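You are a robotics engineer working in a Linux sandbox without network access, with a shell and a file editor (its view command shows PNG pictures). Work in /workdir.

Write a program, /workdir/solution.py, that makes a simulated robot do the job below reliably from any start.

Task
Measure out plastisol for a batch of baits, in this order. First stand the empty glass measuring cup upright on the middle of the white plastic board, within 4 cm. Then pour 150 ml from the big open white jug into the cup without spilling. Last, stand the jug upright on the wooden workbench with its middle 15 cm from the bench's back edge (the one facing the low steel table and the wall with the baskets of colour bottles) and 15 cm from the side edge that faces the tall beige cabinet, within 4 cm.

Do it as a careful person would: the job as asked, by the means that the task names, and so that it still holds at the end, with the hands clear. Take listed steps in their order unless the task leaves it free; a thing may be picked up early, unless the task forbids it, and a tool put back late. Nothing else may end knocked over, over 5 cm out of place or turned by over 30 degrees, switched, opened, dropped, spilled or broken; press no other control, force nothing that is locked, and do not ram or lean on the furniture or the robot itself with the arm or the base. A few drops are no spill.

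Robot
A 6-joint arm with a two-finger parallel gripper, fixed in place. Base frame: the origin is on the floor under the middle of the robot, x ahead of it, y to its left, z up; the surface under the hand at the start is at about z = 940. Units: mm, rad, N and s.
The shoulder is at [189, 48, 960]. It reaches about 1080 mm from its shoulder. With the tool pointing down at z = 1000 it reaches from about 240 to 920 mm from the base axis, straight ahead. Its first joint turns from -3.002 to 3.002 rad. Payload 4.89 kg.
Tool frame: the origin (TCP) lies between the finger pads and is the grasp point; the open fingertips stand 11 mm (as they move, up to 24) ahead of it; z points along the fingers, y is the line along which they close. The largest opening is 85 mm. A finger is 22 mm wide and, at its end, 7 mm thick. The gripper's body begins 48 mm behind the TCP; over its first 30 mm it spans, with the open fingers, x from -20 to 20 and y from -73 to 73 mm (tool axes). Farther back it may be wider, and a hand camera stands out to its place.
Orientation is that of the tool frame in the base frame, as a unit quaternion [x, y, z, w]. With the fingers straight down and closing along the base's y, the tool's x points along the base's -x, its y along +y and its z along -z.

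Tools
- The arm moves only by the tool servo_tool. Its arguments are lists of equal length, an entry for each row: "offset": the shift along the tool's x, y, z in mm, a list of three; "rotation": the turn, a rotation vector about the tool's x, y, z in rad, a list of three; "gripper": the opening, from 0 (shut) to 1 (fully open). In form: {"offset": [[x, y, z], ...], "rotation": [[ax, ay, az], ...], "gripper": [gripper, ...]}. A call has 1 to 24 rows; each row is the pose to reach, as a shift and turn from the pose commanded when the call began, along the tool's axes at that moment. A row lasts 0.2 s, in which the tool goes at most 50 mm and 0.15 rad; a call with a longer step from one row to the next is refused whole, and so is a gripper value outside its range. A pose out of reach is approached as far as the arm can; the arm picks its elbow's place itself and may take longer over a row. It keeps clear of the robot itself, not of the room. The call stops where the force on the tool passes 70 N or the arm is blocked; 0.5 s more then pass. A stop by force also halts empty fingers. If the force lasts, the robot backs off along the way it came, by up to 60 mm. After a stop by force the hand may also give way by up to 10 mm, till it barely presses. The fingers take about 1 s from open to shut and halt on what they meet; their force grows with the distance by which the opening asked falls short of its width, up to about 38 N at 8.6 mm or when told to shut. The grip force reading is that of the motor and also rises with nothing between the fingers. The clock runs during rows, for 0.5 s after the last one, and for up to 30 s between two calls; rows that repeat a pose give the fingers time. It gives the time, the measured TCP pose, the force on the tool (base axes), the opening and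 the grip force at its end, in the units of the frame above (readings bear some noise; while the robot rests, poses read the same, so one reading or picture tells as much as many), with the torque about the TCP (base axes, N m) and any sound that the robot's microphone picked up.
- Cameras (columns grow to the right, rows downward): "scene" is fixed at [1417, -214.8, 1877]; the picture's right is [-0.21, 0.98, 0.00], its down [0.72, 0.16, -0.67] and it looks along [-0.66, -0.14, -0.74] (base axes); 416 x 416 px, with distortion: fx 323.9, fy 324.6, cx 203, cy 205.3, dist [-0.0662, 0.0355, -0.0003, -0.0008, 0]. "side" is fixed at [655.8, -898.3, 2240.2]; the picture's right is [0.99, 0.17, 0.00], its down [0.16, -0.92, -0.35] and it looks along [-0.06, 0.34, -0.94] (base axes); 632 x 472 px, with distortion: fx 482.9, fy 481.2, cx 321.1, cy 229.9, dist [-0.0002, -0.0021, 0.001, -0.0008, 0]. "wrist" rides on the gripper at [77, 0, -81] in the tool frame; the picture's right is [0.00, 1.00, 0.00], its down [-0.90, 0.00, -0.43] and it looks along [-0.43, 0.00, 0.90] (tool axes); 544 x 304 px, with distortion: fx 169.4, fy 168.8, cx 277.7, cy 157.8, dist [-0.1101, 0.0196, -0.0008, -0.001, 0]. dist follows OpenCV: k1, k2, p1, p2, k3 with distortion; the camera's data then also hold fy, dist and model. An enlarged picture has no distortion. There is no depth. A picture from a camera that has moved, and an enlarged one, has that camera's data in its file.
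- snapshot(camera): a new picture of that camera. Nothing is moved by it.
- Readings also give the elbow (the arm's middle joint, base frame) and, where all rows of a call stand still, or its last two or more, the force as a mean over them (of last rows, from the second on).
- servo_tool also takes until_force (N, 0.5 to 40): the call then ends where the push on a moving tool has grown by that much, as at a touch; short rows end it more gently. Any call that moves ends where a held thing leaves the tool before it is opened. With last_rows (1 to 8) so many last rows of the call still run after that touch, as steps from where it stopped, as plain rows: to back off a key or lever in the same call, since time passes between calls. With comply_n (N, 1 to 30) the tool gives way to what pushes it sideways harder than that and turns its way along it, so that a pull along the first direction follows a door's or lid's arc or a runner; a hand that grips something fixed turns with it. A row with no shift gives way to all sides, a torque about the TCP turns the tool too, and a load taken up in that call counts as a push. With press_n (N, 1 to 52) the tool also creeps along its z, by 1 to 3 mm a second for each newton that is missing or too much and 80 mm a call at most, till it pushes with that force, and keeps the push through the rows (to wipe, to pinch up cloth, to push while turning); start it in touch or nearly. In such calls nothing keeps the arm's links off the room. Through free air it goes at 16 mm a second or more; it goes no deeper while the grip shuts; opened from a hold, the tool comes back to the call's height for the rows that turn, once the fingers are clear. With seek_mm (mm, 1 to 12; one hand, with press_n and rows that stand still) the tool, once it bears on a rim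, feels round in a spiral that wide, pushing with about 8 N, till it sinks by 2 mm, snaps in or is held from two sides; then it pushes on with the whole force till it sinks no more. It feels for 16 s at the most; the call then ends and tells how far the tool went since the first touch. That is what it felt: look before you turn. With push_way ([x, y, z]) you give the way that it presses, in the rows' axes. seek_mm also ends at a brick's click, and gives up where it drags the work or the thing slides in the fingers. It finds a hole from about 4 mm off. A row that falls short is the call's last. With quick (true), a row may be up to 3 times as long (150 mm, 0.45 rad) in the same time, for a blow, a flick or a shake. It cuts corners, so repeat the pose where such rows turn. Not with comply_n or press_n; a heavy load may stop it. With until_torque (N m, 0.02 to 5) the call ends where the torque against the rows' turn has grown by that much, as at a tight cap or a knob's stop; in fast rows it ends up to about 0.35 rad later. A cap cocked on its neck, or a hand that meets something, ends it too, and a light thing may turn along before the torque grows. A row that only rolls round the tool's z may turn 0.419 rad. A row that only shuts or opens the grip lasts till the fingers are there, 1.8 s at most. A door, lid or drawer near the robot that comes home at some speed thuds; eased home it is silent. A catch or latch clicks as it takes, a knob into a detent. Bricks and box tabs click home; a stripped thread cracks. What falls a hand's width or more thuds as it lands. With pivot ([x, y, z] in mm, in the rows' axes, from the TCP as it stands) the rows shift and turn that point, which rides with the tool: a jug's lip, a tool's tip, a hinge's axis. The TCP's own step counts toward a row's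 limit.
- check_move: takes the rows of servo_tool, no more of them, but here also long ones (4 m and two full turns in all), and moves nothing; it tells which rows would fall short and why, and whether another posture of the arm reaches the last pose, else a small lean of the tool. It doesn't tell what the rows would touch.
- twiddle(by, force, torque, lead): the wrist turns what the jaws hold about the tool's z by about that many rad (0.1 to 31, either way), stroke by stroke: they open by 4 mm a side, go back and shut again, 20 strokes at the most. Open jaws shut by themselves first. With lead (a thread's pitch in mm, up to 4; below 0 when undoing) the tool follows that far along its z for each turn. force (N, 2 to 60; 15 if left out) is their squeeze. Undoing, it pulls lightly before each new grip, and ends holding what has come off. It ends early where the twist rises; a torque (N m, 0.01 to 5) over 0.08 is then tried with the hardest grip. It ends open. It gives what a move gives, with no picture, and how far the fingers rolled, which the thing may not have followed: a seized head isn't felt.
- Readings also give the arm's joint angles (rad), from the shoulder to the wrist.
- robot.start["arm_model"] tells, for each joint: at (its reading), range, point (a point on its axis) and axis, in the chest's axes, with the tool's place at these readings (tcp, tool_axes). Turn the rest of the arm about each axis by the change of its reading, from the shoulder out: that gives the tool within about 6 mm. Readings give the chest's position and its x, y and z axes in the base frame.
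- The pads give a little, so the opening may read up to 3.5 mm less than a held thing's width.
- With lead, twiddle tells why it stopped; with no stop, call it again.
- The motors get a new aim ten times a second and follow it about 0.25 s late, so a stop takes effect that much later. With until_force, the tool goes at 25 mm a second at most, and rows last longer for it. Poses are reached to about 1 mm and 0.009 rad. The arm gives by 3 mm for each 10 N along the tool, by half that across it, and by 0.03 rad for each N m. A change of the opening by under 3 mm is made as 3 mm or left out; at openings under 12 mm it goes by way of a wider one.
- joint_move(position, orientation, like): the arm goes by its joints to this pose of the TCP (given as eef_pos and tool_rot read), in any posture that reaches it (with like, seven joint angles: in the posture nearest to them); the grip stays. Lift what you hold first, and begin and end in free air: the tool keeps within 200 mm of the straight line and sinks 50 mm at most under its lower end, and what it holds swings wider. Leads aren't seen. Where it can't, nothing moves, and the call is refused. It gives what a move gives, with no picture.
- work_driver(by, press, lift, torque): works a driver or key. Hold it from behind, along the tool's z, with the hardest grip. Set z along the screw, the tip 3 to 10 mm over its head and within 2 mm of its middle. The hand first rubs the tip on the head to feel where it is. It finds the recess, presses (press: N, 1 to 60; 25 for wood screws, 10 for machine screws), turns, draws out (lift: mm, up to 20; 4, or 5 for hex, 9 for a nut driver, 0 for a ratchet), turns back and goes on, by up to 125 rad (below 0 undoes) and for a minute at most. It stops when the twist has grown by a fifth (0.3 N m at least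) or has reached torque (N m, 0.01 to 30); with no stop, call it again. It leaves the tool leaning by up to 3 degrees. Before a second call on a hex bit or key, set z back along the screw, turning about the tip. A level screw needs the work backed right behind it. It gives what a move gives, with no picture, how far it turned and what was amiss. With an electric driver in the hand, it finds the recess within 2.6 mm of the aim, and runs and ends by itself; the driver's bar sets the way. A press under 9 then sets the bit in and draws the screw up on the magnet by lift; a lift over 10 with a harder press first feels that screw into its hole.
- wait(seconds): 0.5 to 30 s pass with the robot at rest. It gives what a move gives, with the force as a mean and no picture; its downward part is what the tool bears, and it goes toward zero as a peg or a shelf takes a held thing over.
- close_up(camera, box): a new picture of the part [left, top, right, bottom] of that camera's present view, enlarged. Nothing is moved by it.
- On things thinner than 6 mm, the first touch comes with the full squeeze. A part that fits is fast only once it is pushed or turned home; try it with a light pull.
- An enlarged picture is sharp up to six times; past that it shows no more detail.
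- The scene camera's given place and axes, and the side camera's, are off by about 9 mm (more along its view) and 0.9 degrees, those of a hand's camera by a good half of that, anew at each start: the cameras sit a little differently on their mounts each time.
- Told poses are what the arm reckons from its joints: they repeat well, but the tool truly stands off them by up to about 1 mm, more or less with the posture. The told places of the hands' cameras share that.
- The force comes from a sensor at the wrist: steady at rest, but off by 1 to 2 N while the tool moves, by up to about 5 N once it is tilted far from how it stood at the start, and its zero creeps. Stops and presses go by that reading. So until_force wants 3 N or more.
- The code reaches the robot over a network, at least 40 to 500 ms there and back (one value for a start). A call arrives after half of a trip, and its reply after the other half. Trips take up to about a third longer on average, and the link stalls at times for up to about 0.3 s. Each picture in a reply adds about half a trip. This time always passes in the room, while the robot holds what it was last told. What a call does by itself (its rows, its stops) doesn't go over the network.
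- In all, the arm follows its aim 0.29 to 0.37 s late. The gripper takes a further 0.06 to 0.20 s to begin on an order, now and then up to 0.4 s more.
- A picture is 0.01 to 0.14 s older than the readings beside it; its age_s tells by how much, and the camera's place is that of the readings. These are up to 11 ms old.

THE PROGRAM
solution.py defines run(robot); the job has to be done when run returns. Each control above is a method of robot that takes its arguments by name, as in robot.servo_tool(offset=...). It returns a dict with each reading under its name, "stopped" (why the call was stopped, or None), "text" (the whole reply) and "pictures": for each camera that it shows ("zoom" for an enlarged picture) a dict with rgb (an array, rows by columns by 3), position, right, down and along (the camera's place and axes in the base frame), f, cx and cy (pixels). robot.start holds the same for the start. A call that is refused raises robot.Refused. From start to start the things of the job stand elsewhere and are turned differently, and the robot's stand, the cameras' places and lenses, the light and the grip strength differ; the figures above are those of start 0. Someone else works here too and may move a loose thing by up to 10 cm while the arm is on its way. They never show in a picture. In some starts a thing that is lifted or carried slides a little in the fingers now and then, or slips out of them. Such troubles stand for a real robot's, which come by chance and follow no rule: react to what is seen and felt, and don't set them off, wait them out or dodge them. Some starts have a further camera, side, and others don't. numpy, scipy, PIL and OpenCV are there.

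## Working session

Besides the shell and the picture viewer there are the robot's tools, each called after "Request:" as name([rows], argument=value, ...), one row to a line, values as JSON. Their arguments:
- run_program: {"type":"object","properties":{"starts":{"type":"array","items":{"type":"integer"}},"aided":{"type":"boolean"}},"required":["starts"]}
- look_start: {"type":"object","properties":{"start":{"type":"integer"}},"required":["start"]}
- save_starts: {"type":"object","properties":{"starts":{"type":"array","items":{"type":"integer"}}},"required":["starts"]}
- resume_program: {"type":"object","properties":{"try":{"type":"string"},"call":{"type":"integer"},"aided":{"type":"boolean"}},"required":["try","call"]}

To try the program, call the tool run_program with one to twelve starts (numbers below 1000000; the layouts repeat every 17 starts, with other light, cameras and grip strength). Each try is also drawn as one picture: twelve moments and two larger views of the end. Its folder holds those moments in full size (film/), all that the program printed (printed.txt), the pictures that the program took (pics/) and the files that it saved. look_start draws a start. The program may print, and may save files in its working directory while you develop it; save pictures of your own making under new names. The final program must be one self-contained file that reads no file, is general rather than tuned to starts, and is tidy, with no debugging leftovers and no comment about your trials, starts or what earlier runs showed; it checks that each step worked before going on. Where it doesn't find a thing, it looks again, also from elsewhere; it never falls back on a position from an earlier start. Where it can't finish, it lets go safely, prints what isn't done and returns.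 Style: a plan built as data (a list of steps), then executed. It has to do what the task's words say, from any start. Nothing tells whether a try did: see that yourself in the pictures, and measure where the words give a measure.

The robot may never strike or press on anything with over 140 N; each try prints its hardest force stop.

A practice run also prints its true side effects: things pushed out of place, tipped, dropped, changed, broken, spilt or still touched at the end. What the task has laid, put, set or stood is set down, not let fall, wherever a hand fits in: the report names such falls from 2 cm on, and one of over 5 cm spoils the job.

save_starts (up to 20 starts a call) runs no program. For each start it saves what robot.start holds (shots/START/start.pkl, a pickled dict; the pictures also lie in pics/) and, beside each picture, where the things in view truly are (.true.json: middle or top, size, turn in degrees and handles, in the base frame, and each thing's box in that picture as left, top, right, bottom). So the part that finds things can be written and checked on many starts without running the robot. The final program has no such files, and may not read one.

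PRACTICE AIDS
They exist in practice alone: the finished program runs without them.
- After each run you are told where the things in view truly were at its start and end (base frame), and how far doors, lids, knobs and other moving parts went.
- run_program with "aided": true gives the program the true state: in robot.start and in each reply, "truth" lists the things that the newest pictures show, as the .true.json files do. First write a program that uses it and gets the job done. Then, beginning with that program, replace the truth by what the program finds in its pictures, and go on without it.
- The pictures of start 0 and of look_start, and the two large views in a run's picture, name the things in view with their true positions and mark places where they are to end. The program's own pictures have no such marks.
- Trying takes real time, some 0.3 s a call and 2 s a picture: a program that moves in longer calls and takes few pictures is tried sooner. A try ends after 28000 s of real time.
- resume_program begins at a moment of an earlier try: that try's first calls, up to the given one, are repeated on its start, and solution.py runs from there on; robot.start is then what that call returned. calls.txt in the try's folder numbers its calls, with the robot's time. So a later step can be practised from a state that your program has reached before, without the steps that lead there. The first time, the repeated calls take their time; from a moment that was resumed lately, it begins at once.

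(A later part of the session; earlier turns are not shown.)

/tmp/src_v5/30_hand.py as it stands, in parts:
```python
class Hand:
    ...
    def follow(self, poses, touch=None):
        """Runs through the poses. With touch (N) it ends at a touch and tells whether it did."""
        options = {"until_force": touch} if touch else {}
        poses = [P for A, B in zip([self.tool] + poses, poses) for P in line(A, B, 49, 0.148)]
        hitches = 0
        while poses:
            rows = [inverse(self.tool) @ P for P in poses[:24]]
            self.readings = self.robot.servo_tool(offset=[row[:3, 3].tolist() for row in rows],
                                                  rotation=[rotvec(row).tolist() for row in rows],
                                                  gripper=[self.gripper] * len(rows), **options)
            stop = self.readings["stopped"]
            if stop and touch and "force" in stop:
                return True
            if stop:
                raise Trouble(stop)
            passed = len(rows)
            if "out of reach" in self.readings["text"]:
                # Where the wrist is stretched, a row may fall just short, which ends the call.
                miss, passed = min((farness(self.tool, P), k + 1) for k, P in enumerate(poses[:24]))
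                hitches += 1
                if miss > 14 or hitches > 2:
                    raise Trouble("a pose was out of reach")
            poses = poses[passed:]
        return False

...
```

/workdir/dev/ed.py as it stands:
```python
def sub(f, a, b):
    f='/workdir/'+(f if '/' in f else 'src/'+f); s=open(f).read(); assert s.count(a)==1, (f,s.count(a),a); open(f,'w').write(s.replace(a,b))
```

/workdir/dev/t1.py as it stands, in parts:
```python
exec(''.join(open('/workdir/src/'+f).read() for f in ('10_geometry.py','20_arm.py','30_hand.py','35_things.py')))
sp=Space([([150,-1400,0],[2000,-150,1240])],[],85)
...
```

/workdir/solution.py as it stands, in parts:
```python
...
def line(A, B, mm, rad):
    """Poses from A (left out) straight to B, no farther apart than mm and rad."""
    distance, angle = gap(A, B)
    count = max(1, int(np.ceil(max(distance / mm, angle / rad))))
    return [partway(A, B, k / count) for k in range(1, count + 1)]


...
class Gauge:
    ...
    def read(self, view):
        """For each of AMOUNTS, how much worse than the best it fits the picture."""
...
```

```bash
cd /workdir; cat src/70_job.py
```

```text
# ---------------------------------------------------------------- what is known, and looking

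TARGET_ML, TOLERANCE_ML = 150.0, 20.0
JUG_PLACE = np.array([150.0, -150.0, 0.0])
WORK_AREA = np.array([450.0, -450.0, BENCH_HEIGHT])
SURVEY_POSES = [facing([280, -430, 1370], -Z, -X), facing([400, -380, 1370], -Z, Y),
                facing([540, -330, 1370], [0.45, 0, -1], X)]
SURVEY_SHIFTS = [(0, 0, 0), (40, -70, 0), (20, 80, 20)]


class Job:
    """The robot and what it has found. The bench's frame lies at its back corner by the cabinet."""

    def __init__(self, robot):
        self.hand = Hand(robot)
        self.eyes = Eyes(robot, self.hand)
        self.watcher = View(robot.start["pictures"]["scene"]).eye
        self.bench = self.board = self.cup = self.jug = self.cup_sight = None
        self.held = self.hold = self.jug_weight = self.way_down = None
        self.sag = self.amount = self.dry_tilt = 0.0
        self.surveys = 0
        self.jug_on_board = self.jug_lifted = self.jug_fallen = self.poured = self.checked = False

    def space(self, low=False, without=None, load=(), opening=None):
        """The room to move in. Unless low, it leaves out a hand's width over the whole bench."""
        opening = self.hand.opening if opening is None else opening
        x, y, top = WORK_AREA + [-300, 300, 0] if self.bench is None else self.bench[:3, 3]
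        clutter = JUG_HEIGHT + 12 if self.jug is None else BOARD_THICKNESS if low else 85
        bench = ([x, y - 1200, 0], [x + 1800, y, top + clutter])
        cabinet = ([x - 2000, y - 800, 0], [x - 470, y, 2500])
        shapes = {"cup": [(0, 62, CUP_HEIGHT), (-70, 20, CUP_HEIGHT - 8)],
                  "jug": [(0, 76, 200), (0, 58, 232), (-40, 25, 268), (0, 22, JUG_HEIGHT)]}
        if self.jug_fallen:
            shapes["jug"] = [(-75, 90, 75), (0, 78, 75), (50, 72, 78), (125, 25, 25)]
        posts = []
        for name, parts in shapes.items():
            thing = getattr(self, name)
            for along, radius, height in parts if thing is not None and name != without else []:
                x, y, z = apply(thing, [along, 0, height])
                posts.append((x, y, radius, z))
        return Space([bench, cabinet], posts, opening, load)

    def carrying(self, name, hold):
        balls = CUP_BALLS if name == "cup" else JUG_BALLS
        return self.space(True, name, load_of(balls, hold), 20)

    def bearing_of_watcher(self):
        return bearing(self.watcher - self.board[:3, 3])

    def from_board(self, point):
        """How far the point is from the board, seen from above."""
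        return np.linalg.norm(np.maximum(np.abs(apply(inverse(self.board), point))[:2] - BOARD_SIZE / 2, 0))

    def grounded(self, thing):
        """The pose in which the thing stands on what is below it."""
        ground = self.bench if self.from_board(thing[:3, 3]) else self.board
        return standing(np.r_[thing[:2, 3], ground[2, 3]], yaw_of(thing))


def survey(job):
    """Looks over the bench from three places, corrects the hand camera's mount and finds the things."""
    hand, eyes = job.hand, job.eyes
    aside = pose(SURVEY_SHIFTS[job.surveys % len(SURVEY_SHIFTS)])
    job.surveys += 1
    if job.surveys == 1:
        # Up from the things on the bench and away from the robot's own head.
        way = SURVEY_POSES[1][:3, 3] - hand.tool[:3, 3]
        hand.move(pose(way * [0.6, 0.2, 0.7]) @ hand.tool)
    views = []
    for place in SURVEY_POSES:
        hand.travel(aside @ place, job.space())
        views.append(eyes.snapshot())
    bench = job.bench
    if bench is None:
        eyes.mount = mount_error(views, WORK_AREA) @ eyes.mount
        views = [eyes.from_hand(view.picture, view.tool) for view in views]
        bench = sure(spot_bench(views, WORK_AREA), 0.08, "bench")
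    job.board = sure(spot_board(views, bench @ pose([450, -250, BOARD_THICKNESS]), 330), 0.42, "board")
    middle = bench @ pose([280, -250, 0])
    jug, rating = spot_jug_body(views, middle, 330)
    job.jug_fallen = rating < 0.28
    if job.jug_fallen and job.jug_lifted:
        jug, rating = spot_fallen_jug(views, raised(middle, JUG_RADIUS + BOARD_THICKNESS), 400)
    job.jug = sure((jug, rating), 0.28, "jug")
    job.bench = bench
    job.cup = job.grounded(spot_cup(views, middle, [(330, 5, 0, 1), (6, 2, 180, 20)])[0])


def sure(finding, least, name):
    place, rating = finding
    if not rating >= least:
        raise Trouble(f"the {name} is not to be seen")
    return place


def look_down(job, point, height, aside=0.0):
    """Brings the hand camera over the point, with the point clear of the fingers in its picture."""
    inward = unit((SHOULDER - point) * [1, 1, 0])
    poses, costs = [], []
    for nearer in (0, 60, 120, 200):
        eye = point + height * Z + nearer * inward + aside * np.cross(Z, inward)
        for yaw in np.arange(0, 360, 20) * DEG:
            for dip in (24 * DEG, 14 * DEG, 4 * DEG):
                camera = facing(eye, point - eye, heading(yaw)) @ turn(Y, -dip)
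                poses.append(camera @ inverse(CAMERA_ON_TOOL))
                costs.append(nearer / 25 + 3 * abs(dip - 18 * DEG))
    space = job.space()
    q = joints_for(np.array(poses), 1)
    costs = np.where(space.room(q) > 20, costs + np.abs(q - job.hand.joints).max(1), np.inf)
    job.hand.travel(poses[np.argmin(costs)], space)


def sight_cup(job, view):
    board, rating = spot_board([view], job.board, 120)
    if rating > 0.45:
        job.board = board
    rough = job.grounded(spot_cup([view], job.cup, [(130, 3, 0, 1)])[0])
    near = job.eyes.close_up("wrist", apply(rough, CUP_HEIGHT * Z), 110)
    cup, rating = spot_cup([near], rough, [(14, 2, 180, 10), (2, 0.7, 8, 2), (0.6, 0.3, 2, 1)])
    return cup if rating > 0.5 else None


def sight_jug(job, view):
    rough = job.grounded(spot_jug_body([view], job.jug, 130)[0])
    near = job.eyes.close_up("wrist", apply(rough, 220 * Z), 95)
    body, rating = spot_jug_body([near], rough, 21)
    mouth, mouth_rating = spot_jug_mouth(near, body, 20)
    leans = mouth_rating > 0.6 and gap(body, mouth)[0] > 5
    job.jug_on_board = job.from_board(body[:3, 3]) < JUG_RADIUS + (15 if leans else -15)
    jug, handle_rating = spot_jug_handle(near, mouth if job.jug_on_board else body)
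    return jug if rating > 0.35 and handle_rating > 0.25 else None


def find(job, name):
    """Measures the thing's place from right above it, from other sides too if need be."""
    sight, height = {"cup": (sight_cup, CUP_HEIGHT), "jug": (sight_jug, 215)}[name]
    for aside in (0, 0, 70, -70):
        expected = getattr(job, name)
        look_down(job, apply(expected, height * Z), 258, aside)
        found = sight(job, job.eyes.snapshot())
        if found is not None:
            setattr(job, name, found)
            if gap(found, expected)[0] < 30:
                return
    setattr(job, name, None)
    raise Trouble(f"the {name} is not where it was")


def confirm(job, name):
    """Checks, just before the fingers go in, that the thing has not been moved."""
    views, expected = [job.eyes.snapshot()], getattr(job, name)
    findings = [spot_cup(views, expected, [(reach, 3, 0, 1), (3, 1, 0, 1)]) if name == "cup"
                else spot_jug_body(views, expected, reach) for reach in (0, 110)]
    found = max(findings, key=lambda finding: finding[1])[0]
    if gap(found, expected)[0] > (20 if name == "jug" and job.jug_on_board else 8):
        raise Trouble(f"the {name} has been moved")


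def sight_from_afar(job):
    return outline_fits(job.eyes.close_up("scene", apply(job.cup, 55 * Z), 200), job.cup, 130)


def check_cup(job):
    """Measures where the cup stands on the board, and notes where the fixed camera sees it."""
    find(job, "cup")
    job.cup_sight = sight_from_afar(job)


def check_hold(job):
    """Looks how the jug sits in the fingers. Returns how far it has slid towards their tips."""
    if job.hand.opening < 8:
        raise Trouble("the jug has left the fingers")
    (sag, drop), rating = spot_hold(job.eyes.snapshot())
    if rating < 0.48:
        return 0.0
    job.sag, job.hold = sag, sagged(sag)
    return drop


# ---------------------------------------------------------------- moving standing things

def plan_move(job, name, holds, places, rise, approach, opening):
    """The first hold and place that the arm can serve with room to spare, and the way between."""
    thing = getattr(job, name)
    bare = job.space(True, name, opening=opening)
    for margins, group in product([(15, 8, 3), (-4,)], holds):
        failures = Counter()
        for margin, place, (number, hold) in product(margins, places, enumerate(group)):
            if failures[number] < 3 and all(bare.allows([end @ hold, end @ hold @ back(approach)], 1, margin)
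                                            for end in (thing, place)):
                height = max(thing[2, 3] + rise, place[2, 3] + rise - BOARD_THICKNESS)
                start, goal = (raised(end @ hold, height - end[2, 3]) for end in (thing, place))
                way = job.carrying(name, hold).route(start, goal, 1, inverse(hold)[:3, 3])
                if way:
                    return hold, place, [start] + way
                failures[number] += 1
    raise Trouble(f"the arm finds no way to carry the {name}")


def take(job, name, hold, widths):
    """Shuts the fingers on the thing and checks that they hold the part that was meant."""
    job.checked = False
    job.hand.grip(0)
    if not widths[0] < job.hand.opening < widths[1]:
        raise Trouble(f"the fingers missed the {name}")
    job.held, job.hold = name, hold
    job.jug_lifted |= name == "jug"


def lift(job, goal, unloaded):
    """Lifts the held thing and returns its weight."""
    job.hand.move(goal, mm=8)
    weight = job.hand.weigh() - unloaded
    if weight < 1.5 or job.hand.opening < 2:
        raise Trouble(f"the {job.held} did not come up with the hand")
    return weight


def release(job):
    job.hand.reopen()
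    job.held = job.hold = job.way_down = None


def carry(job, way, place, approach):
    """Takes the lifted thing along the way, sets it down at the place and draws the hand back."""
    hand, name, landed = job.hand, job.held, place @ job.hold
    hand.sweep(way, 1, pace=0.6)
    if not hand.move(raised(landed, -14), mm=4, touch=7):
        raise Trouble(f"the {name} found no ground")
    release(job)
    setattr(job, name, place)
    hand.move(hand.tool @ back(approach - max(0, hand.tool[2, 3] - landed[2, 3])), mm=12)


def shift(job, name, holds, places, rise, approach, opening, widths):
    """Picks a standing thing up from above and stands it at one of the places."""
    hand = job.hand
    hold, place, way = plan_move(job, name, holds, places, rise, approach, opening)
    hand.grip(opening)
    hand.travel(getattr(job, name) @ hold @ back(approach), job.space())
    unloaded = hand.weigh()
    confirm(job, name)
    if hand.move(getattr(job, name) @ hold, mm=5, touch=12):
        raise Trouble(f"the fingers met the {name} on their way in")
    take(job, name, hold, widths)
    lift(job, way[0], unloaded)
    carry(job, way[1:], place, approach)


def place_cup(job):
    """Stands the cup on the board, turned so that its handle doesn't hide the level from the camera."""
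    job.cup_sight = None
    find(job, "cup")
    turns = sorted(np.arange(-165, 181, 15) * DEG, key=abs)
    places = [standing(job.board[:3, 3], job.bearing_of_watcher() + angle) @ pose(-CUP_MIDDLE)
              for angle in turns]
    shift(job, "cup", RIM_HOLDS, places, rise=45, approach=85, opening=38, widths=(2.5, 11))


def shift_jug(job, places):
    """Moves the standing jug by its neck, low over the bench."""
    shift(job, "jug", NECK_HOLDS, places, rise=30, approach=60, opening=62, widths=(28, 46))


# ---------------------------------------------------------------- the jug's way to the cup and back

LEVEL, TAKE_OFF, LANDING = 89 * DEG, 26 * DEG, 40 * DEG
WayDown = namedtuple("WayDown", "legs place tilt")


def pouring_line(job):
    """The direction and roll to pour with that leave the fixed camera the freest view of the cup."""
    space = Space(job.space(True).boxes, [], 20)

    def hiding(option):
        aside, roll = option[0] - job.bearing_of_watcher(), option[1]
        return abs(np.cos(aside)) + 0.32 * (roll * np.sin(aside) > 0)

    for azimuth, roll in sorted(product(np.arange(105, 230, 5) * DEG, (18 * DEG, -18 * DEG)), key=hiding):
        poses = [pouring(job.cup, azimuth, tilt * DEG, share * roll, HANDLE_HOLD)
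                 for tilt in range(92, 132, 6) for share in (1, 0.2)]
        if space.allows(poses, -1, 12):
            return azimuth, roll
    raise Trouble("the cup is out of reach for pouring")


def ways_to_cup(job, sag, origin):
    """Yields swings that tilt the jug level, their wrist bends and the way on to over the cup."""
    hold = sagged(sag)
    space = job.carrying("jug", hold)
    tilts = np.r_[np.arange(0, LEVEL + sag - DEG, 3 * DEG), LEVEL + sag]
    flips = [1 if tilt + HANDLE_LEAN < np.pi / 2 else -1 for tilt in tilts]
    over = pouring(job.cup, pouring_line(job)[0], LEVEL + 4 * DEG, 0, hold)
    lowest = np.min(apply(over @ inverse(hold), JUG_BALLS[:, :3])[:, 2] - JUG_BALLS[:, 3])
    over = raised(over, job.cup[2, 3] + CUP_HEIGHT + 42 - lowest)
    places = [apply(job.bench, [x, y, z]) for x in range(100, 400, 20) for y in range(-240, -90, 20)
              for z in (300, 315, 335, 360, 400)]
    places.sort(key=lambda place: 0.6 * np.linalg.norm(place - origin) + 0.5 * place[2]
                + np.linalg.norm(place - over[:3, 3]))
    tried = 0
    for place in places:
        swing = swinging(place, tilts)
        if space.allows(swing, flips, 20):
            way = space.route(swing[-1], over, -1, rise=40, margin=25, detours=30)
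            if way:
                yield swing, flips, way
            tried += 1
            if tried == 12:
                return


def plan_fetch(job, jug):
    """The jug's way from where it stands to over the cup, if it needs no great turn.

    It is given as poses that rock the jug forward on its foot, and legs of (poses, wrist bends).
    """
    rocking = [rocked(jug, tilt) @ HANDLE_HOLD for tilt in np.linspace(0, TAKE_OFF, 9)]
    lifted = raised(rocking[-1], 30)
    entry = [jug @ HANDLE_ENTRY @ back(100), jug @ HANDLE_ENTRY]
    if job.space(True, "jug", opening=32).allows(entry + rocking + [lifted], 1):
        for swing, flips, way in ways_to_cup(job, 0, lifted[:3, 3]):
            distance, angle = gap(lifted, swing[14])
            start = [lifted] + line(lifted, swing[14], 10, 0.05)
            if distance < 170 and angle < 32 * DEG and job.carrying("jug", HANDLE_HOLD).allows(start, 1):
                return rocking, [(start + swing[15:], [1] * len(start) + flips[15:]), (way, [-1] * len(way))]
    return None


def ready_places(job):
    """Yields places, clear of the board and of the jug's last place, to take the jug up from."""
    for x, y in product(range(210, 80, -20), (-120, -90, -210, -240)):
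        spot = apply(job.bench, [x, y, 0])
        if job.from_board(spot) > JUG_RADIUS + 8 and np.linalg.norm(spot - apply(job.bench, JUG_PLACE)) > 62:
            yield standing(spot, yaw_of(swinging(spot + 20 * X, [LANDING])[0] @ inverse(HANDLE_HOLD)))


def fetch_jug(job):
    """Takes the jug by its handle and brings it, lying level, over the cup."""
    hand = job.hand
    find(job, "jug")
    plan = None if job.jug_on_board else plan_fetch(job, job.jug)
    if not plan:
        place = next((place for place in ready_places(job) if plan_fetch(job, place)), None)
        if place is None:
            raise Trouble("the arm finds no way to take the jug to the cup")
        shift_jug(job, [place])
        find(job, "jug")
        plan = None if job.jug_on_board else plan_fetch(job, job.jug)
    if not plan:
        raise Trouble("the jug does not stand ready")
    rocking, legs = plan
    hand.grip(32)
    hand.travel(job.jug @ HANDLE_ENTRY @ back(100), job.space())
    unloaded = hand.weigh()
    confirm(job, "jug")
    if hand.move(job.jug @ HANDLE_ENTRY, mm=5, touch=12):
        raise Trouble("the fingers met the jug on their way in")
    hand.move(rocking[0], mm=2)
    take(job, "jug", HANDLE_HOLD, (13, 21))
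    hand.follow(rocking[1:])
    job.sag = 0.0
    job.way_down = WayDown([(poses[::-1], flips[::-1]) for poses, flips in legs[::-1]], job.jug, TAKE_OFF)
    job.jug_weight = lift(job, legs[0][0][0], unloaded)
    if check_hold(job) > 16:
        raise Trouble("the jug has slid in the fingers")
    for leg in legs:
        hand.sweep(*leg)
        check_hold(job)


def plan_return(job, spot):
    """The way from over the cup down to a spot on the bench."""
    space, bare = job.carrying("jug", job.hold), job.space(True, "jug", opening=32)
    last = int((LANDING + job.sag) / (3 * DEG)) + 3
    for swing, flips, way in ways_to_cup(job, job.sag, spot + JUG_HEIGHT * Z):
        places = [standing(spot, yaw * DEG) for yaw in range(0, 360, 15)]
        places.sort(key=lambda place: farness(swing[last], rocked(place, LANDING) @ job.hold))
        for place in places:
            rocking = [rocked(place, tilt) @ job.hold for tilt in np.linspace(LANDING, 0, 9)]
            if bare.allows(rocking + [rocking[-1] @ back(100)], 1, 15):
                descent = space.route(swing[last], raised(rocking[0], 28), 1, detours=0)
                if descent:
                    return WayDown([(way[::-1] + swing[-1:], [-1] * (len(way) + 1)),
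                                    (swing[last:][::-1] + descent, flips[last:][::-1] + [1] * len(descent))],
                                   place, LANDING)
    raise Trouble("the arm finds no way to take the jug to its place")


def set_jug_down(job):
    """Joins the way down where it is nearest, lands the jug on the edge of its foot and rocks it upright."""
    hand = job.hand
    legs, place, tilt = job.way_down
    _, first_leg, first = min((farness(hand.tool, P), n, k)
                              for n, leg in enumerate(legs) for k, P in enumerate(leg[0]))
    for poses, flips in legs[first_leg:]:
        hand.sweep(poses[first:], flips[first:])
        first = 0
    check_hold(job)
    landed = rocked(place, tilt) @ job.hold
    hand.move(raised(landed, 26), mm=15)
    if not hand.move(raised(landed, -20), mm=5, touch=4):
        raise Trouble("the jug found no ground")
    early, job.way_down = hand.tool[2, 3] - landed[2, 3], None
    hand.follow([raised(rocked(place, share * tilt) @ job.hold, share * early)
                 for share in np.linspace(1, 0, 13)[1:] ** 1.3])
    release(job)
    job.jug = place
    clear = hand.tool @ inverse(HANDLE_HOLD) @ HANDLE_ENTRY
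    hand.follow(line(hand.tool, clear, 3, 1) + line(clear, clear @ back(100), 12, 1))


def place_jug(job):
    spot = apply(job.bench, JUG_PLACE)
    if job.held:
        job.way_down = plan_return(job, spot)
        job.hand.move(job.way_down.legs[0][0][0], mm=30, rad=0.1)
        set_jug_down(job)
    else:
        find(job, "jug")
        shift_jug(job, [standing(spot, yaw_of(job.jug) + angle) for angle in (0, 0.6, -0.6)])
```

```bash
cd /workdir; cat src/75_fallen.py src/80_pour.py src/90_plan.py
```

```text
# ---------------------------------------------------------------- a jug that has fallen over

def find_fallen_jug(job):
    views = []
    for aside in (-90, 0, 90):
        look_down(job, apply(job.jug, 40 * X), 320, aside)
        views.append(job.eyes.snapshot())
    expected, job.jug = job.jug, None
    job.jug = sure(spot_fallen_jug(views, expected, 110), 0.33, "jug")


def raising(fallen, spin, slide, lean):
    """Tool poses that raise the jug over the edge of its foot, its neck turning between the pads.

    On the way the jug is spun and drawn along, and the tool comes to lean. Also returns the last hold.
    """
    lying, poses = fallen @ FALLEN, []
    for share in np.linspace(0, 1, 37):
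        later = np.interp(share, [0.2, 0.75], [0, 1])
        mouthward = heading(yaw_of(fallen) + later * spin)
        jug = (pose(slide * min(1, 1.5 * share) * mouthward) @ about(lying[:3, 3], Z, later * spin)
               @ rocked(lying, -share * np.arccos(lying[2, 2])))
        poses.append(facing(apply(jug, 276 * Z), later * lean * mouthward - Z, mouthward) @ back(8))
    return poses, inverse(jug) @ poses[-1]


def plan_righting(job, spots):
    """The raising that drags the jug least, its hold, a place at one of the spots and the way there."""
    bare = job.space(True, "jug", opening=50)
    inward = wrap(bearing(SHOULDER - (job.jug @ FALLEN)[:3, 3]) - yaw_of(job.jug))
    for slide, spin, lean, spot in product(range(0, 220, 30), (0, inward), (0, -0.3, -0.6), spots):
        rising, hold = raising(job.jug, spin, slide, lean)
        foot = (rising[-1] @ inverse(hold))[2, 3]
        height = max(foot + 20, spot[2] + 45)
        start, space = raised(rising[-1], height - foot), job.carrying("jug", hold)
        if bare.allows([rising[0] @ back(130)] + rising, 1, -8) and space.allows([start], 1, 25):
            for angle in (0, 0.8, -0.8):
                place = standing(spot, yaw_of(job.jug) + spin + angle)
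                way = space.route(start, raised(place @ hold, height - spot[2]), 1, inverse(hold)[:3, 3])
                if way:
                    return rising, hold, place, [start] + way
    raise Trouble("the arm finds no way to raise the jug")


def right_jug(job):
    hand = job.hand
    find(job, "cup")
    find_fallen_jug(job)
    spots = [apply(job.bench, JUG_PLACE)] if job.poured else [place[:3, 3] for place in ready_places(job)][:1]
    rising, hold, place, way = plan_righting(job, spots)
    hand.grip(62)
    hand.travel(rising[0] @ back(130), job.space())
    unloaded = hand.weigh()
    if hand.move(rising[0], mm=6, touch=8):
        raise Trouble("the fingers met the jug on their way in")
    take(job, "jug", hold, (28, 46))
    job.jug_fallen = False
    hand.follow(rising[1:])
    lift(job, way[0], unloaded)
    carry(job, way[1:], place, 60)


# ---------------------------------------------------------------- pouring

class Pour:
    """Tilts the jug over the cup, and follows the amount by turns with the camera and the force sensor."""

    STEP, BACK, STEEPEST = 1.1 * DEG, 7 * DEG, 128 * DEG
    SWELL_LAG, STOP_LAG = 0.55, 0.4

    def __init__(self, job):
        self.job, self.hand = job, job.hand
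        self.azimuth, self.roll = pouring_line(job)
        # A fuller jug begins to run sooner.
        self.tilt = max(np.clip(112.5 - 2 * job.jug_weight, 94, 101) * DEG, job.dry_tilt)
        self.hand.move(self.tilted(0), mm=22, rad=0.07)
        began = self.hand.time
        self.weight = [self.hand.weigh() for _ in range(2)][-1]
        self.weighing_time = (self.hand.time - began) / 2
        self.trip = max(self.weighing_time - 1, 0.04)
        self.picture_time = 1.5 * self.trip + 0.03
        self.gauge, self.flow = Gauge(self.picture(), job.cup, job.amount), Flow(job.amount)
        self.weighings = 2
        # The moment that the flow's guesses stand for, and the one at which the next call will arrive.
        self.then = self.now = self.hand.time + self.trip + self.picture_time

    def tilted(self, change, roll_share=1.0):
        return pouring(self.job.cup, self.azimuth, self.tilt + change, roll_share * self.roll, self.job.hold)

    def picture(self):
        return self.job.eyes.close_up("scene", apply(self.job.cup, 50 * Z), 108)

    def advance(self, moment):
        self.flow.run(moment - self.then)
        self.then = max(moment, self.then)

    def pause(self, seconds):
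        time.sleep(max(seconds, 0))
        self.now += max(seconds, 0)

    def look(self):
        view = self.picture()
        self.advance(self.now - view.picture["age_s"])
        self.flow.see(self.gauge.read(view))
        self.now += self.picture_time

    def weigh(self):
        before, self.weight = self.weight, self.hand.weigh()
        self.advance(self.hand.time - 0.4)
        self.flow.weigh(before - self.weight, 0.05 if self.weighings else 0.35)
        self.weighings += 1
        self.now = self.hand.time + self.trip

    def steepen(self):
        self.tilt += self.STEP
        self.hand.follow([self.tilted(0)])
        self.advance(self.hand.time - 0.85 + self.SWELL_LAG)
        self.flow.swell()
        self.weighings, self.now = 0, self.hand.time + self.trip

    def coax(self):
        """Tilts further and rolls the jug to and fro, since liquid at rest clings and then gushes."""
        self.tilt += self.STEP * (TARGET_ML - self.flow.amount) / 50
        self.hand.follow([self.tilted(0, share) for share in (0.65, 0.3, 0.2, 0.6, 1)])
        self.advance(self.hand.time - 0.9)
        self.flow.may_splash(15)
        self.flow.may_start(0.4)
        self.weighings, self.now = 0, self.hand.time + self.trip

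    def stream(self):
        """Keeps the stream running, and tilts back just before the amount is reached."""
        while self.tilt < self.STEEPEST:
            left = self.then + self.flow.seconds_until(TARGET_ML) - self.now - self.STOP_LAG
            running = self.flow.rate > 1.5
            if left < max(self.picture_time, 0.3) + 0.1:
                self.pause(left)
                break
            if not running and self.flow.amount > TARGET_ML - 30:
                break
            if not running and self.weighings:
                self.coax()
            elif running and left > 3.5 and self.flow.rate < (18 if self.weighings else 12):
                self.steepen()
            elif left > self.weighing_time + self.picture_time + 0.5:
                self.weigh()
            else:
                self.pause(0.3 - self.picture_time)
            self.look()
        self.advance(self.now + self.STOP_LAG)
        self.settle([])

    def dip(self):
        """Lets a splash more out."""
        if self.flow.rate < 15:
            self.tilt += self.STEP
            self.flow.swell()
        rows = int(np.clip(self.flow.seconds_until(TARGET_ML) / 0.2, 2, 8))
        self.flow.may_splash(80)
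        self.settle([self.tilted(-share * self.BACK) for share in (0.6, 0.2)] + [self.tilted(0)] * rows)

    def settle(self, poses):
        """Runs through the poses, tilts back so that the stream breaks off, and reads the amount."""
        self.hand.follow(poses + [self.tilted(-self.BACK)])
        self.flow.break_off()
        self.hand.weigh(1.5)
        self.flow.see(self.gauge.read(self.picture()))


def pour(job):
    """Pours the amount, and ends with the jug level over the cup again."""
    sight = sight_from_afar(job)
    if sight.max() + job.cup_sight.max() - (sight + job.cup_sight).max() > 0.55:
        job.cup_sight = None
        raise Trouble("the cup has been moved")
    over, pouring_now = job.hand.tool, Pour(job)
    try:
        pouring_now.stream()
        for _ in range(5):
            if TARGET_ML - 60 < pouring_now.flow.amount < TARGET_ML - 12:
                pouring_now.dip()
    finally:
        job.amount, job.dry_tilt = pouring_now.flow.amount, pouring_now.tilt - Pour.BACK
        job.poured = job.amount > TARGET_ML - TOLERANCE_ML
    job.hand.move(over, mm=22, rad=0.1)
    check_hold(job)


# ---------------------------------------------------------------- the plan

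def check_result(job):
    """Measures where the jug and the cup stand, and takes the hand away."""
    find(job, "jug")
    find(job, "cup")
    job.hand.travel(SURVEY_POSES[-1], job.space())
    job.checked = True


def let_go(job):
    """Stands what is held on the bench, opens the fingers and, if they point down, draws them back."""
    hand = job.hand
    hand.weigh()
    if job.held and hand.opening > 2:
        if job.way_down:
            set_jug_down(job)
            return
        hand.move(raised(hand.tool, -70), mm=4, touch=6)
    if job.held:
        setattr(job, job.held, job.grounded(hand.tool @ inverse(job.hold) @ pose(job.hold[2, 3] * Z)))
    release(job)
    if job.bench is not None and hand.tool[2, 2] < -0.5:
        space = Space(job.space(True).boxes, [], hand.opening)
        ways = [hand.tool @ back(distance) for distance in (85, 60, 40)]
        flip = np.sign(hand.joints[4])
        hand.move(next((way for way in ways if space.allows([way], flip, 0)), hand.tool), mm=12)


def cup_miss(job):
    return np.linalg.norm((apply(job.cup, CUP_MIDDLE) - job.board[:3, 3])[:2])


def jug_miss(job):
    return np.linalg.norm((job.jug[:3, 3] - apply(job.bench, JUG_PLACE))[:2])


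Step = namedtuple("Step", "name act done")
PLAN = [
    Step("find the bench, the board, the cup and the jug", survey,
         lambda job: all(thing is not None for thing in (job.bench, job.board, job.cup, job.jug))),
    Step("stand the fallen jug up again", right_jug, lambda job: not job.jug_fallen),
    Step("stand the cup on the middle of the board", place_cup,
         lambda job: job.cup is not None and cup_miss(job) < 20),
    Step("check where the cup stands", check_cup, lambda job: job.cup_sight is not None),
    Step("bring the jug over the cup", fetch_jug, lambda job: job.poured or job.held == "jug"),
    Step("pour 150 ml into the cup", pour, lambda job: job.poured),
    Step("stand the jug 15 cm from the bench's back and side edges", place_jug,
         lambda job: job.poured and not job.held and job.jug is not None and jug_miss(job) < 22),
    Step("check both places and take the hand away", check_result, lambda job: job.checked),
]
TRIES = 6


def attempt(robot, job, name, act):
    try:
        act(job)
    except (Trouble, robot.Refused) as trouble:
        print(f"Could not {name}: {trouble}.")
        return False
    return True


def steps_left(job):
    return [step for step in PLAN if not step.done(job)]


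def report(job):
    left = [step.name for step in steps_left(job)]
    if job.amount > TARGET_ML + TOLERANCE_ML:
        left.append("keep to 150 ml")
    if left:
        print(f"Not done: {'; '.join(left)}. The cup holds about {job.amount:.0f} ml.")
    else:
        print(f"Done: about {job.amount:.0f} ml poured; the cup stands {cup_miss(job):.0f} mm "
              f"and the jug {jug_miss(job):.0f} mm from their places.")


def run(robot):
    """Does the first step that is not done, until none is left or one has failed too often."""
    job, tries = Job(robot), Counter()

    def hand_freed():
        return any(attempt(robot, job, "let go", let_go) for _ in range(3)) or not job.held

    while steps_left(job):
        step = steps_left(job)[0]
        tries[step.name] += 1
        if tries[step.name] > TRIES:
            break
        if not attempt(robot, job, step.name, step.act) and not hand_freed():
            break
    if job.held:
        hand_freed()
    report(job)
```

```bash
cd /workdir; ls runs | tail -20; cat runs/074_start234/printed.txt; sed -n 60,125p runs/074_start234/calls.txt | cut -c1-220; cat dev/d8.py; ls runs/074_start234
```

```text
073_start218
073_start219
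073_start220
073_start221
073_start222
073_start223
074_start224
074_start225
074_start226
074_start227
074_start228
074_start229
074_start230
074_start231
074_start232
074_start233
074_start234
074_start235
075_start228
076_start228
Could not bring the jug over the cup: stopped in row 4: the held thing left the tool; the commanded pose is now the measured one.
Could not stand the jug 15 cm from the bench's back and side edges: stopped in row 5: the held thing left the tool; the commanded pose is now the measured one.
Could not stand the jug 15 cm from the bench's back and side edges: the jug is not where it was.
Could not find the bench, the board, the cup and the jug: the jug is not to be seen.
Could not find the bench, the board, the cup and the jug: the jug is not to be seen.
Could not find the bench, the board, the cup and the jug: the jug is not to be seen.
Could not find the bench, the board, the cup and the jug: the jug is not to be seen.
Could not find the bench, the board, the cup and the jug: the jug is not to be seen.
Not done: find the bench, the board, the cup and the jug; stand the jug 15 cm from the bench's back and side edges; check both places and take the hand away. The cup holds about 148 ml.
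60 103.3 s wait
61 107.2 s servo_tool
62 109.9 s servo_tool
63 111.6 s servo_tool
64 113.5 s servo_tool
65 115.0 s joint_move
66 115.2 s snapshot
67 115.6 s close_up
68 117.9 s servo_tool
69 120.0 s joint_move
70 122.0 s joint_move
71 124.1 s joint_move
72 126.1 s joint_move
73 127.4 s wait
74 127.6 s snapshot
75 132.8 s servo_tool
76 134.6 s servo_tool
77 136.3 s servo_tool
78 138.8 s servo_tool
79 140.5 s servo_tool
80 141.8 s wait
81 142.0 s snapshot
82 145.3 s servo_tool
83 145.6 s snapshot
84 148.7 s servo_tool
85 148.9 s snapshot
86 149.5 s close_up
87 151.8 s servo_tool
88 153.1 s wait
89 154.3 s wait
90 154.5 s close_up
91 156.7 s servo_tool
92 156.9 s close_up
93 158.3 s wait
94 158.5 s close_up
95 160.6 s servo_tool
96 160.8 s close_up
97 162.1 s wait
98 162.4 s close_up
99 164.4 s servo_tool
100 164.6 s close_up
101 165.9 s servo_tool
102 166.1 s close_up
103 167.5 s wait
104 167.7 s close_up
105 169.0 s servo_tool
106 169.2 s close_up
107 170.6 s wait
108 170.8 s close_up
109 172.2 s wait
110 172.4 s close_up
111 172.8 s close_up
112 173.2 s close_up
113 174.7 s servo_tool
114 176.9 s wait
115 177.1 s close_up
116 179.2 s servo_tool
117 179.4 s snapshot
118 181.5 s servo_tool
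119 184.3 s servo_tool
120 186.2 s servo_tool
121 187.4 s wait
122 189.3 s servo_tool
123 190.9 s joint_move
124 192.6 s joint_move
125 194.7 s joint_move
# ---- development: goes on from a fallen jug
_run = run
def run(robot):
    R = Rec(robot); R.start = dict(robot.start, pictures={c: robot.snapshot(camera=c)['pictures'][c] for c in ('scene', 'wrist')})
    np.set_printoptions(suppress=True, precision=1); G = globals()
    init = Job.__init__
    def init2(j, r): init(j, r); j.surveys = 3; j.jug_lifted = True; j.poured = POURED; j.amount = 148 * POURED; j.cup_sight = 1 if POURED else None
    Job.__init__ = init2
    f = spot_fallen_jug
    def g(*a): r = f(*a); print('fallen', r[0][:3, 3].round(), apply(r[0] @ FALLEN, 280 * Z).round(), '%.2f' % r[1]); return r
    G['spot_fallen_jug'] = g
    def tell(h, tag):
        R.snapshot(camera='scene'); t = R.truth.get(JUG)
        print(tag, h.tool[:3, 3].round(), h.opening, h.readings['contact_force'], h.readings['wrist_torque'], t and ((np.array(t['centre']) - h.tool[:3, 3]).round(), t['foot_top_z']))
    l = lift
    def lift2(job, *a): tell(job.hand, 'before lift'); w = l(job, *a); tell(job.hand, 'lifted %.1f' % w); return w
    G['lift'] = lift2
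    tk = take
    def take2(job, *a): tk(job, *a); tell(job.hand, 'taken')
    G['take'] = take2
    rl = release
    def release2(job): tell(job.hand, 'release'); rl(job)
    G['release'] = release2
    G['TRIES'] = 2
    try: _run(R)
    finally: R.save()
POURED = True
calls.txt
film
film.png
pics
printed.txt
solution.py
```

```bash
cd /workdir; cat dev/ed.py; python - <<'E'
import sys; sys.path.insert(0,'dev')
from ed import sub
sub('30_hand.py', '''        poses = [P for A, B in zip([self.tool] + poses, poses) for P in line(A, B, 49, 0.148)]
        hitches = 0
        while poses:
''', '''        hitches = 0
        while poses:
            poses = [P for A, B in zip([self.tool] + poses, poses) for P in line(A, B, 49, 0.148)]
''')
sub('90_plan.py', '''         lambda job: job.poured and not job.held and job.jug is not None and jug_miss(job) < 22),''', '''         lambda job: job.poured and jug_stands(job) and jug_miss(job) < 22),''')
sub('90_plan.py', '''def jug_miss(job):''', '''def jug_stands(job):
    return job.jug is not None and not job.held and not job.jug_fallen


def jug_miss(job):''')
E
./mk.sh d8; python -c "import ast;ast.parse(open('solution.py').read())"; cat dev/stub.py | head -60
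```

```text
def sub(f, a, b):
    f='/workdir/'+(f if '/' in f else 'src/'+f); s=open(f).read(); assert s.count(a)==1, (f,s.count(a),a); open(f,'w').write(s.replace(a,b))
import pickle
JUG, CUP = 'plastisol jug', 'measuring cup'
def true_jug(t):
    T = t[JUG]; y = T['yaw'] * DEG; return standing(np.r_[T['centre'][:2], T['foot_top_z'][0]], y)
def true_cup(t):
    T = t[CUP]; y = T['yaw'] * DEG; return standing(np.r_[T['centre'][:2], T['foot_top_z'][0]] + 19 * heading(y), y)
class Rec:
    """Records everything that passes."""
    def __init__(s, robot):
        s.robot = robot; s.start = robot.start; s.Refused = robot.Refused; s.truth = {}; s.pics = []; s.log = []; s.tag = ''; s.note(robot.start, 'start', {})
    def note(s, r, name, kw):
        for x in r.get('truth') or []:
            if x['name'] in (JUG, CUP, 'white board', 'workbench top', 'plastic board'): s.truth[x['name']] = x
        if 'eef_pos' in r: s.T = pose(r['eef_pos'], Rotation.from_quat(r['tool_rot']).as_matrix()); s.r = r
        s.log.append(dict(name=name, tag=s.tag, T=s.T, truth=dict(s.truth), **{k: r.get(k) for k in ('time', 'mean force', 'contact_force', 'wrist_torque', 'opening', 'gripper_force', 'stopped', 'joint angles')}))
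        if name in ('snapshot', 'close_up'):
            s.pics.append(dict(list(r['pictures'].values())[0], tag=s.tag, cam=kw['camera'], kind=name, T=s.T, truth=dict(s.truth), time=s.r['time'], opening=s.r['opening']))
        return r
    def __getattr__(s, name): return lambda **kw: s.note(getattr(s.robot, name)(**kw), name, kw)
    def save(s): pickle.dump(s.pics, open('mypics.pkl', 'wb')); pickle.dump(s.log, open('log.pkl', 'wb'))
def read_marks(job):
    R = job.hand.robot
    R.tag = 'marks'; job.hand.grip(85); sp = job.space(True); c = apply(job.cup, 36 * Z); best = []
    for az in range(0, 360, 10):
        eye = c + 215 * heading(az * DEG) + 30 * Z
        T = facing(eye, c - eye, -Z) @ inverse(CAMERA_ON_TOOL); q = joints_for(T, 1)
        if sp.room(q)[0] > 12 and q[4] > 0.35: best.append((abs(np.cos(az * DEG - yaw_of(job.cup))), az, T))
    if best: job.hand.travel(min(best)[2], sp); job.eyes.close_up('wrist', c + 15 * Z, 75)
def tilt_of(T):
    return np.arccos(np.clip(T[2, 2], -1, 1))
```

Request:
resume_program(try="074_start234", call=122, aided=true)

```text
start 234: the program ran to its end; ended at 299 s after 69 calls; force stops 0; side effects: none; picture: runs/077_start234/film.png
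truly, at the start (base frame, mm): measuring cup middle [320.0, -450.0, 998.0], turned 0.0 degrees; white board top [730.0, -322.0, 950.0], turned 0.0 degrees; plastisol jug middle [395.0, -292.0, 1084.0], turned -98.0 degrees; workbench top top [720.0, -580.0, 940.0], turned 0.0 degrees; brown stonefly middle [392.0, -650.0, 947.0], turned 170.0 degrees; brown stonefly middle [434.0, -658.0, 947.0], turned 150.0 degrees
truly, at the end (base frame, mm): measuring cup middle [735.0, -315.0, 1009.0], turned -105.0 degrees; white board top [730.0, -322.0, 950.0], turned 0.0 degrees; plastisol jug middle [381.0, -355.0, 1084.0], turned -154.0 degrees; workbench top top [720.0, -580.0, 940.0], turned 0.0 degrees
fallen [ 419. -293. 1025.] [ 285. -280. 1011.] 0.55
fallen [ 420. -294. 1022.] [ 285. -280. 1012.] 0.57
taken [ 290. -280. 1023.] 38.5 [-0.3, -0.4, 4.4] [-0.01, -0.22, -0.01] (array([135., -28.,  -4.]), [907.0, 1131.0])
Could not stand the fallen jug up again: stopped in row 4: the held thing left the tool; the commanded pose is now the measured one.
release [ 460. -297. 1248.] 0.0 [-0.6, -0.1, -0.2] [0.0, 0.01, 0.01] (array([  14.,   -3., -156.]), [935.0, 1246.0])
taken [ 452. -300. 1228.] 37.4 [0.7, -1.0, 1.1] [0.2, 0.14, 0.02] (array([  -0.,   -0., -144.]), [940.0, 1228.0])
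before lift [ 452. -300. 1228.] 37.4 [0.7, -1.0, 1.1] [0.2, 0.14, 0.02] (array([  -0.,   -0., -144.]), [940.0, 1228.0])
lifted 4.1 [ 452. -300. 1258.] 37.4 [0.1, -0.3, -4.6] [0.03, -0.01, -0.01] (array([  -0.,   -1., -144.]), [970.0, 1259.0])
release [ 382. -355. 1228.] 37.4 [0.2, -0.2, -2.6] [-0.02, -0.01, 0.03] (array([  -1.,    0., -144.]), [940.0, 1228.0])
Done: about 148 ml poured; the cup stands 4 mm and the jug 1 mm from their places.
```

```bash
cd /workdir; cat dev/f2.py; sed -n 1,202p src/20_arm.py
```

```text
from data import *
class Rb: start=pickle.load(open('/workdir/shots/0/start.pkl','rb'))
for bench,cup,jug,neck in (((180,-200),(692,-317,-154),(695,-526,1042),(698,-391,1055)),((230,-200),(735,-315,-105),(419,-294,1022),(284,-280,1010)),((230,-250),(734,-365,-82),(428,-364,1020),(293,-375,1006))):
    j=Job(Rb); j.bench=pose([*bench,940]); j.board=j.bench@pose([500,-122,11]); j.cup=standing(np.r_[cup[:2],951]+19*heading(cup[2]*DEG),cup[2]*DEG); d=np.subtract(neck,jug)
    j.jug=standing(jug,bearing(d))@turn(Y,-np.arcsin(unit(d)[2])); j.jug_fallen=True; t=time.process_time()
    r,h,p,w=plan_righting(j,[apply(j.bench,JUG_PLACE)]); print(r[0][:3,3].round(),r[-1][:3,2],r[-1][:3,3].round(),w[0][:3,3].round(),len(w),yaw_of(p)/DEG,time.process_time()-t, j.space().room(joints_for(r[0]@back(130),1)))
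# ---------------------------------------------------------------- the arm

SHOULDER = np.array([60.0, 0.0, 960.0])
UPPER_ARM, FOREARM, WRIST_OFFSET, WRIST_LINK, HAND_LENGTH = 425.0, 392.0, 134.0, 100.0, 242.0
JOINT_LOW = np.array([-2.0, -0.9, 0.12, -1.10, -2.55, -2.98])
JOINT_HIGH = np.array([0.5, 1.7, 2.6, 4.70, 2.55, 2.98])
FULL_OPENING = 85.0
CAMERA_ON_TOOL = facing([77, 0, -81], [-0.43, 0, 0.903], X)


def arm_points(q):
    """Sideways axis, elbow, first wrist joint and tool pose for joint angles (..., 6)."""
    q = np.asarray(q, float)
    out, side = heading(q[..., 0]), heading(q[..., 0] + np.pi / 2)

    def lean(angle):
        return np.sin(angle)[..., None] * out + np.cos(angle)[..., None] * Z

    pitch = q[..., 1] + q[..., 2] - q[..., 3]
    elbow = SHOULDER + UPPER_ARM * lean(q[..., 1])
    wrist = elbow + FOREARM * lean(q[..., 1] + q[..., 2])
    link = lean(pitch + np.pi / 2)
    z = np.cos(q[..., 4:5]) * side - np.sin(q[..., 4:5]) * lean(pitch)
    x = -np.cos(q[..., 5:6]) * link - np.sin(q[..., 5:6]) * np.cross(z, link)
    tool = np.zeros(q.shape[:-1] + (4, 4))
    tcp = wrist + WRIST_OFFSET * side + WRIST_LINK * link + HAND_LENGTH * z
    tool[..., :3, :] = np.stack([x, np.cross(z, x), z, tcp], -1)
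    tool[..., 3, 3] = 1
    return side, elbow, wrist, tool


def tool_pose(q):
    return arm_points(q)[3]


def joints_for(tool, flip):
    """Joint angles for tool poses (..., 4, 4) with the wrist bent either way; NaN out of reach."""
    tool = np.asarray(tool)
    x, z = tool[..., :3, 0], tool[..., :3, 2]
    centre = tool[..., :3, 3] - HAND_LENGTH * z - SHOULDER
    with np.errstate(invalid="ignore", divide="ignore"):
        base = (np.arctan2(centre[..., 1], centre[..., 0])
                - np.arcsin(WRIST_OFFSET / np.hypot(centre[..., 0], centre[..., 1])))
        out, side = heading(base), heading(base + np.pi / 2)
        bend = flip * np.arccos(np.clip((z * side).sum(-1), -1, 1))
        link = np.cross(z, side) / np.sin(bend)[..., None]
        pitch = np.arctan2(-link[..., 2], (link * out).sum(-1))
        wrist = centre - WRIST_LINK * link
        ahead, up = (wrist * out).sum(-1), wrist[..., 2]
        elbow = np.arccos((ahead ** 2 + up ** 2 - UPPER_ARM ** 2 - FOREARM ** 2)
                          / (2 * UPPER_ARM * FOREARM))
        shoulder = (np.arctan2(ahead, up)
                    - np.arctan2(FOREARM * np.sin(elbow), UPPER_ARM + FOREARM * np.cos(elbow)))
        nod = wrap(shoulder + elbow - pitch - 1.8) + 1.8
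        roll = np.arctan2((np.cross(x, link) * z).sum(-1), -(link * x).sum(-1))
    return np.stack([base, shoulder, elbow, nod, bend, roll], -1)


def hand_balls(opening):
    """The gripper and its camera as balls (x, y, z, radius) in the tool frame."""
    half = opening / 2
    finger = [(0, half + 4, 8, 12), (0, half + 10, -15, 16), (0, 35 + half / 2, -48, 22),
              (0, 40, -78, 26)]
    body = [(0, 0, -90, 42), (0, 0, -130, 45), (77, 0, -92, 32), (45, 0, -120, 26),
            (-40, 0, -103, 26), (0, 0, -185, 46), (0, 0, -242, 60)]
    return np.array(finger + [(x, -y, z, r) for x, y, z, r in finger] + body, float)


def between(a, b, count):
    return a[:, None] + (b - a)[:, None] * np.linspace(0, 1, count)[:, None]


def box_distance(points, low, high):
    outside = np.maximum(np.subtract(low, points), points - np.asarray(high))
    return np.linalg.norm(np.maximum(outside, 0), axis=-1) + np.minimum(outside.max(-1), 0)


def segment_distance(points, a, b):
    a, way = a[:, None], (b - a)[:, None]
    share = np.clip(((points - a) * way).sum(-1) / (way * way).sum(-1), 0, 1)
    return np.linalg.norm(points - a - share[..., None] * way, axis=-1)


class Space:
    """Tells how much room the arm has, and finds ways for it.

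    boxes: (low, high) corners; posts: (x, y, radius, top); load: balls in the tool frame.
    """

    def __init__(self, boxes, posts, opening, load=()):
        self.boxes, self.posts = boxes, posts
        self.balls = np.vstack([np.reshape(load, (-1, 4)), hand_balls(opening)])

    def room(self, q):
        """The least free distance (mm) in each of these postures; below 0 where one is barred."""
        q = np.atleast_2d(q)
        reachable = np.isfinite(q).all(1)
        q = np.nan_to_num(q)
        side, elbow, wrist, tool = arm_points(q)
        upper = (SHOULDER + 138 * side, elbow + 138 * side)
        forearm = between(elbow, wrist, 9)
        hand = np.einsum("nij,kj->nki", tool[:, :3, :3], self.balls[:, :3]) + tool[:, None, :3, 3]
        points = np.concatenate([between(*upper, 7), forearm,
                                 between(wrist, wrist + WRIST_OFFSET * side, 3), hand], 1)
        radii = np.r_[80, [60] * 5, 80, 68, [48] * 8, 62, 48, 62, self.balls[:, 3]]
        free = [box_distance(points, *box) - radii for box in self.boxes]
        for x, y, radius, top in self.posts:
            aside = np.hypot(points[..., 0] - x, points[..., 1] - y) - radius
            free.append(np.hypot(np.maximum(aside, 0), np.maximum(points[..., 2] - top, 0)) - radii)
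        # The robot's own mast, head, stand and links.
        mast = ([-163, -97, 0], [-163, -97, 1500])
        head = ([-110, -118, 1490], [-40, -22, 1540])
        stand = ([-170, -200, 0], [170, 170, 830])
        outer, outer_radii = hand[:, :-2], self.balls[:-2, 3]
        free += [box_distance(forearm, *mast) - 170,
                 box_distance(forearm, *head) - [97, 97, 97, 100, 112, 120, 120, 120, 120],
                 box_distance(hand, *mast) - 125 - self.balls[:, 3],
                 box_distance(hand, *head) - 60 - self.balls[:, 3],
                 box_distance(hand, *stand) - self.balls[:, 3],
                 box_distance(hand, SHOULDER - 200 * Z, SHOULDER) - 100 - self.balls[:, 3],
                 segment_distance(outer, elbow, wrist) - 72 - outer_radii,
                 segment_distance(hand, *upper) - 90 - self.balls[:, 3],
                 300 * (q - JOINT_LOW), 300 * (JOINT_HIGH - q)]
        return np.where(reachable, np.concatenate(free, 1).min(1), -999.0)

    def way(self, start, goal, margin=20.0, seed=0):
        """Postures that lead from start to goal by straight joint moves, or None."""
        ends = np.array([start, goal])
        slack = np.minimum(self.room(ends) - 2, margin)

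        def clear(a, b):
            q = np.linspace(a, b, 2 + int(np.abs(b - a).max() / 0.04))
            near = np.abs(q[:, None] - ends).max(-1)
            return (self.room(q) >= np.minimum((slack + 25 * near).min(1), margin)).all()

        if clear(start, goal):
            return [goal]
        rng = np.random.default_rng(seed)
        trees = [[[start]], [[goal]]]
        for attempt in range(2500):
            spread = 0.25 + attempt / 600
            via = (start + (goal - start) * rng.uniform(0, 1, 6)
                   + rng.normal(0, spread, 6) * [0.5, 0.5, 0.7, 1, 1, 1])
            if self.room(via)[0] < margin:
                continue
            joined = []
            for tree in trees:
                nearest = sorted(tree, key=lambda path: np.abs(path[-1] - via).sum())[:3]
                branch = next((path for path in nearest if clear(path[-1], via)), None)
                if branch:
                    tree.append(branch + [via])
                    joined.append(branch)
            if len(joined) == 2:
                path, short = joined[0] + [via] + joined[1][::-1], []
                while len(path) > 1:
                    far = next((k for k in range(len(path) - 1, 1, -1) if clear(path[0], path[k])), 1)
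                    path = path[far:]
                    short.append(path[0])
                return short
        return None

    def allows(self, poses, flip, margin=5.0):
        """Whether the arm can run through these tool poses."""
        q = joints_for(np.array(poses), flip)
        return bool((self.room(q) >= margin).all() and (np.abs(np.diff(q, axis=0)) < 0.6).all())

    def route(self, start, goal, flip, pivot=(0, 0, 0), rise=0.0, margin=15.0, detours=300):
        """Tool poses for a short carry, at most rise higher, turning about the vertical through the pivot."""
        slack = np.minimum(self.room(joints_for(np.array([start, goal]), flip)) - 2, margin)
        if slack.min() < -15:
            return None
        spin = wrap(np.arctan2(goal[1, 1], goal[0, 1]) - np.arctan2(start[1, 1], start[0, 1]))
        rest = rotvec(inverse(start) @ turn(Z, -spin) @ goal)
        ends = np.array([np.r_[apply(start, pivot), 0], np.r_[apply(goal, pivot), 1]])
        rng = np.random.default_rng(0)
        options = []
        for k in range(detours + 1):
            vias = ends[0] + (ends[1] - ends[0]) * np.sort(rng.uniform(0, 1, (2, 1)), 0)
            vias[:, :2] += rng.normal(0, min(15 + 0.7 * k, 100), (2, 2))
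            vias[:, 2] += rng.uniform(0, rise)
            vias[:, 3] = np.sort(rng.uniform(-0.3, 1.3, 2).clip(0, 1))
            nodes = np.vstack([ends[0], vias, ends[1]]) if k else ends
            legs = np.diff(nodes, axis=0)
            lengths = np.linalg.norm(legs[:, :3], axis=1)
            for angle in (spin, spin - 2 * np.pi * np.sign(spin)):
                rows = np.maximum(lengths / 12, legs[:, 3] * np.hypot(angle, np.linalg.norm(rest)) / 0.04)
                options.append((lengths.sum() + 40 * abs(angle), angle, nodes, rows))
        for _, angle, nodes, rows in sorted(options, key=lambda option: option[0]):
            path = np.vstack([np.linspace(a, b, int(n) + 2)[1:]
                              for a, b, n in zip(nodes, nodes[1:], rows)])
            poses = np.tile(np.eye(4), (len(path), 1, 1))
            poses[:, :3, 3] = path[:, :3]
            poses[:, :3, :3] = (Rotation.from_rotvec(path[:, 3:] * angle * Z).as_matrix()
                                @ start[:3, :3] @ Rotation.from_rotvec(path[:, 3:] * rest).as_matrix())
            poses = poses @ pose(np.negative(pivot))
            count = 0.4 * np.arange(len(path))
            needed = np.minimum(np.minimum(slack[0] + count, slack[1] + count[::-1]), margin)
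            if self.allows(poses, flip, needed):
                return list(poses)
        return None
```

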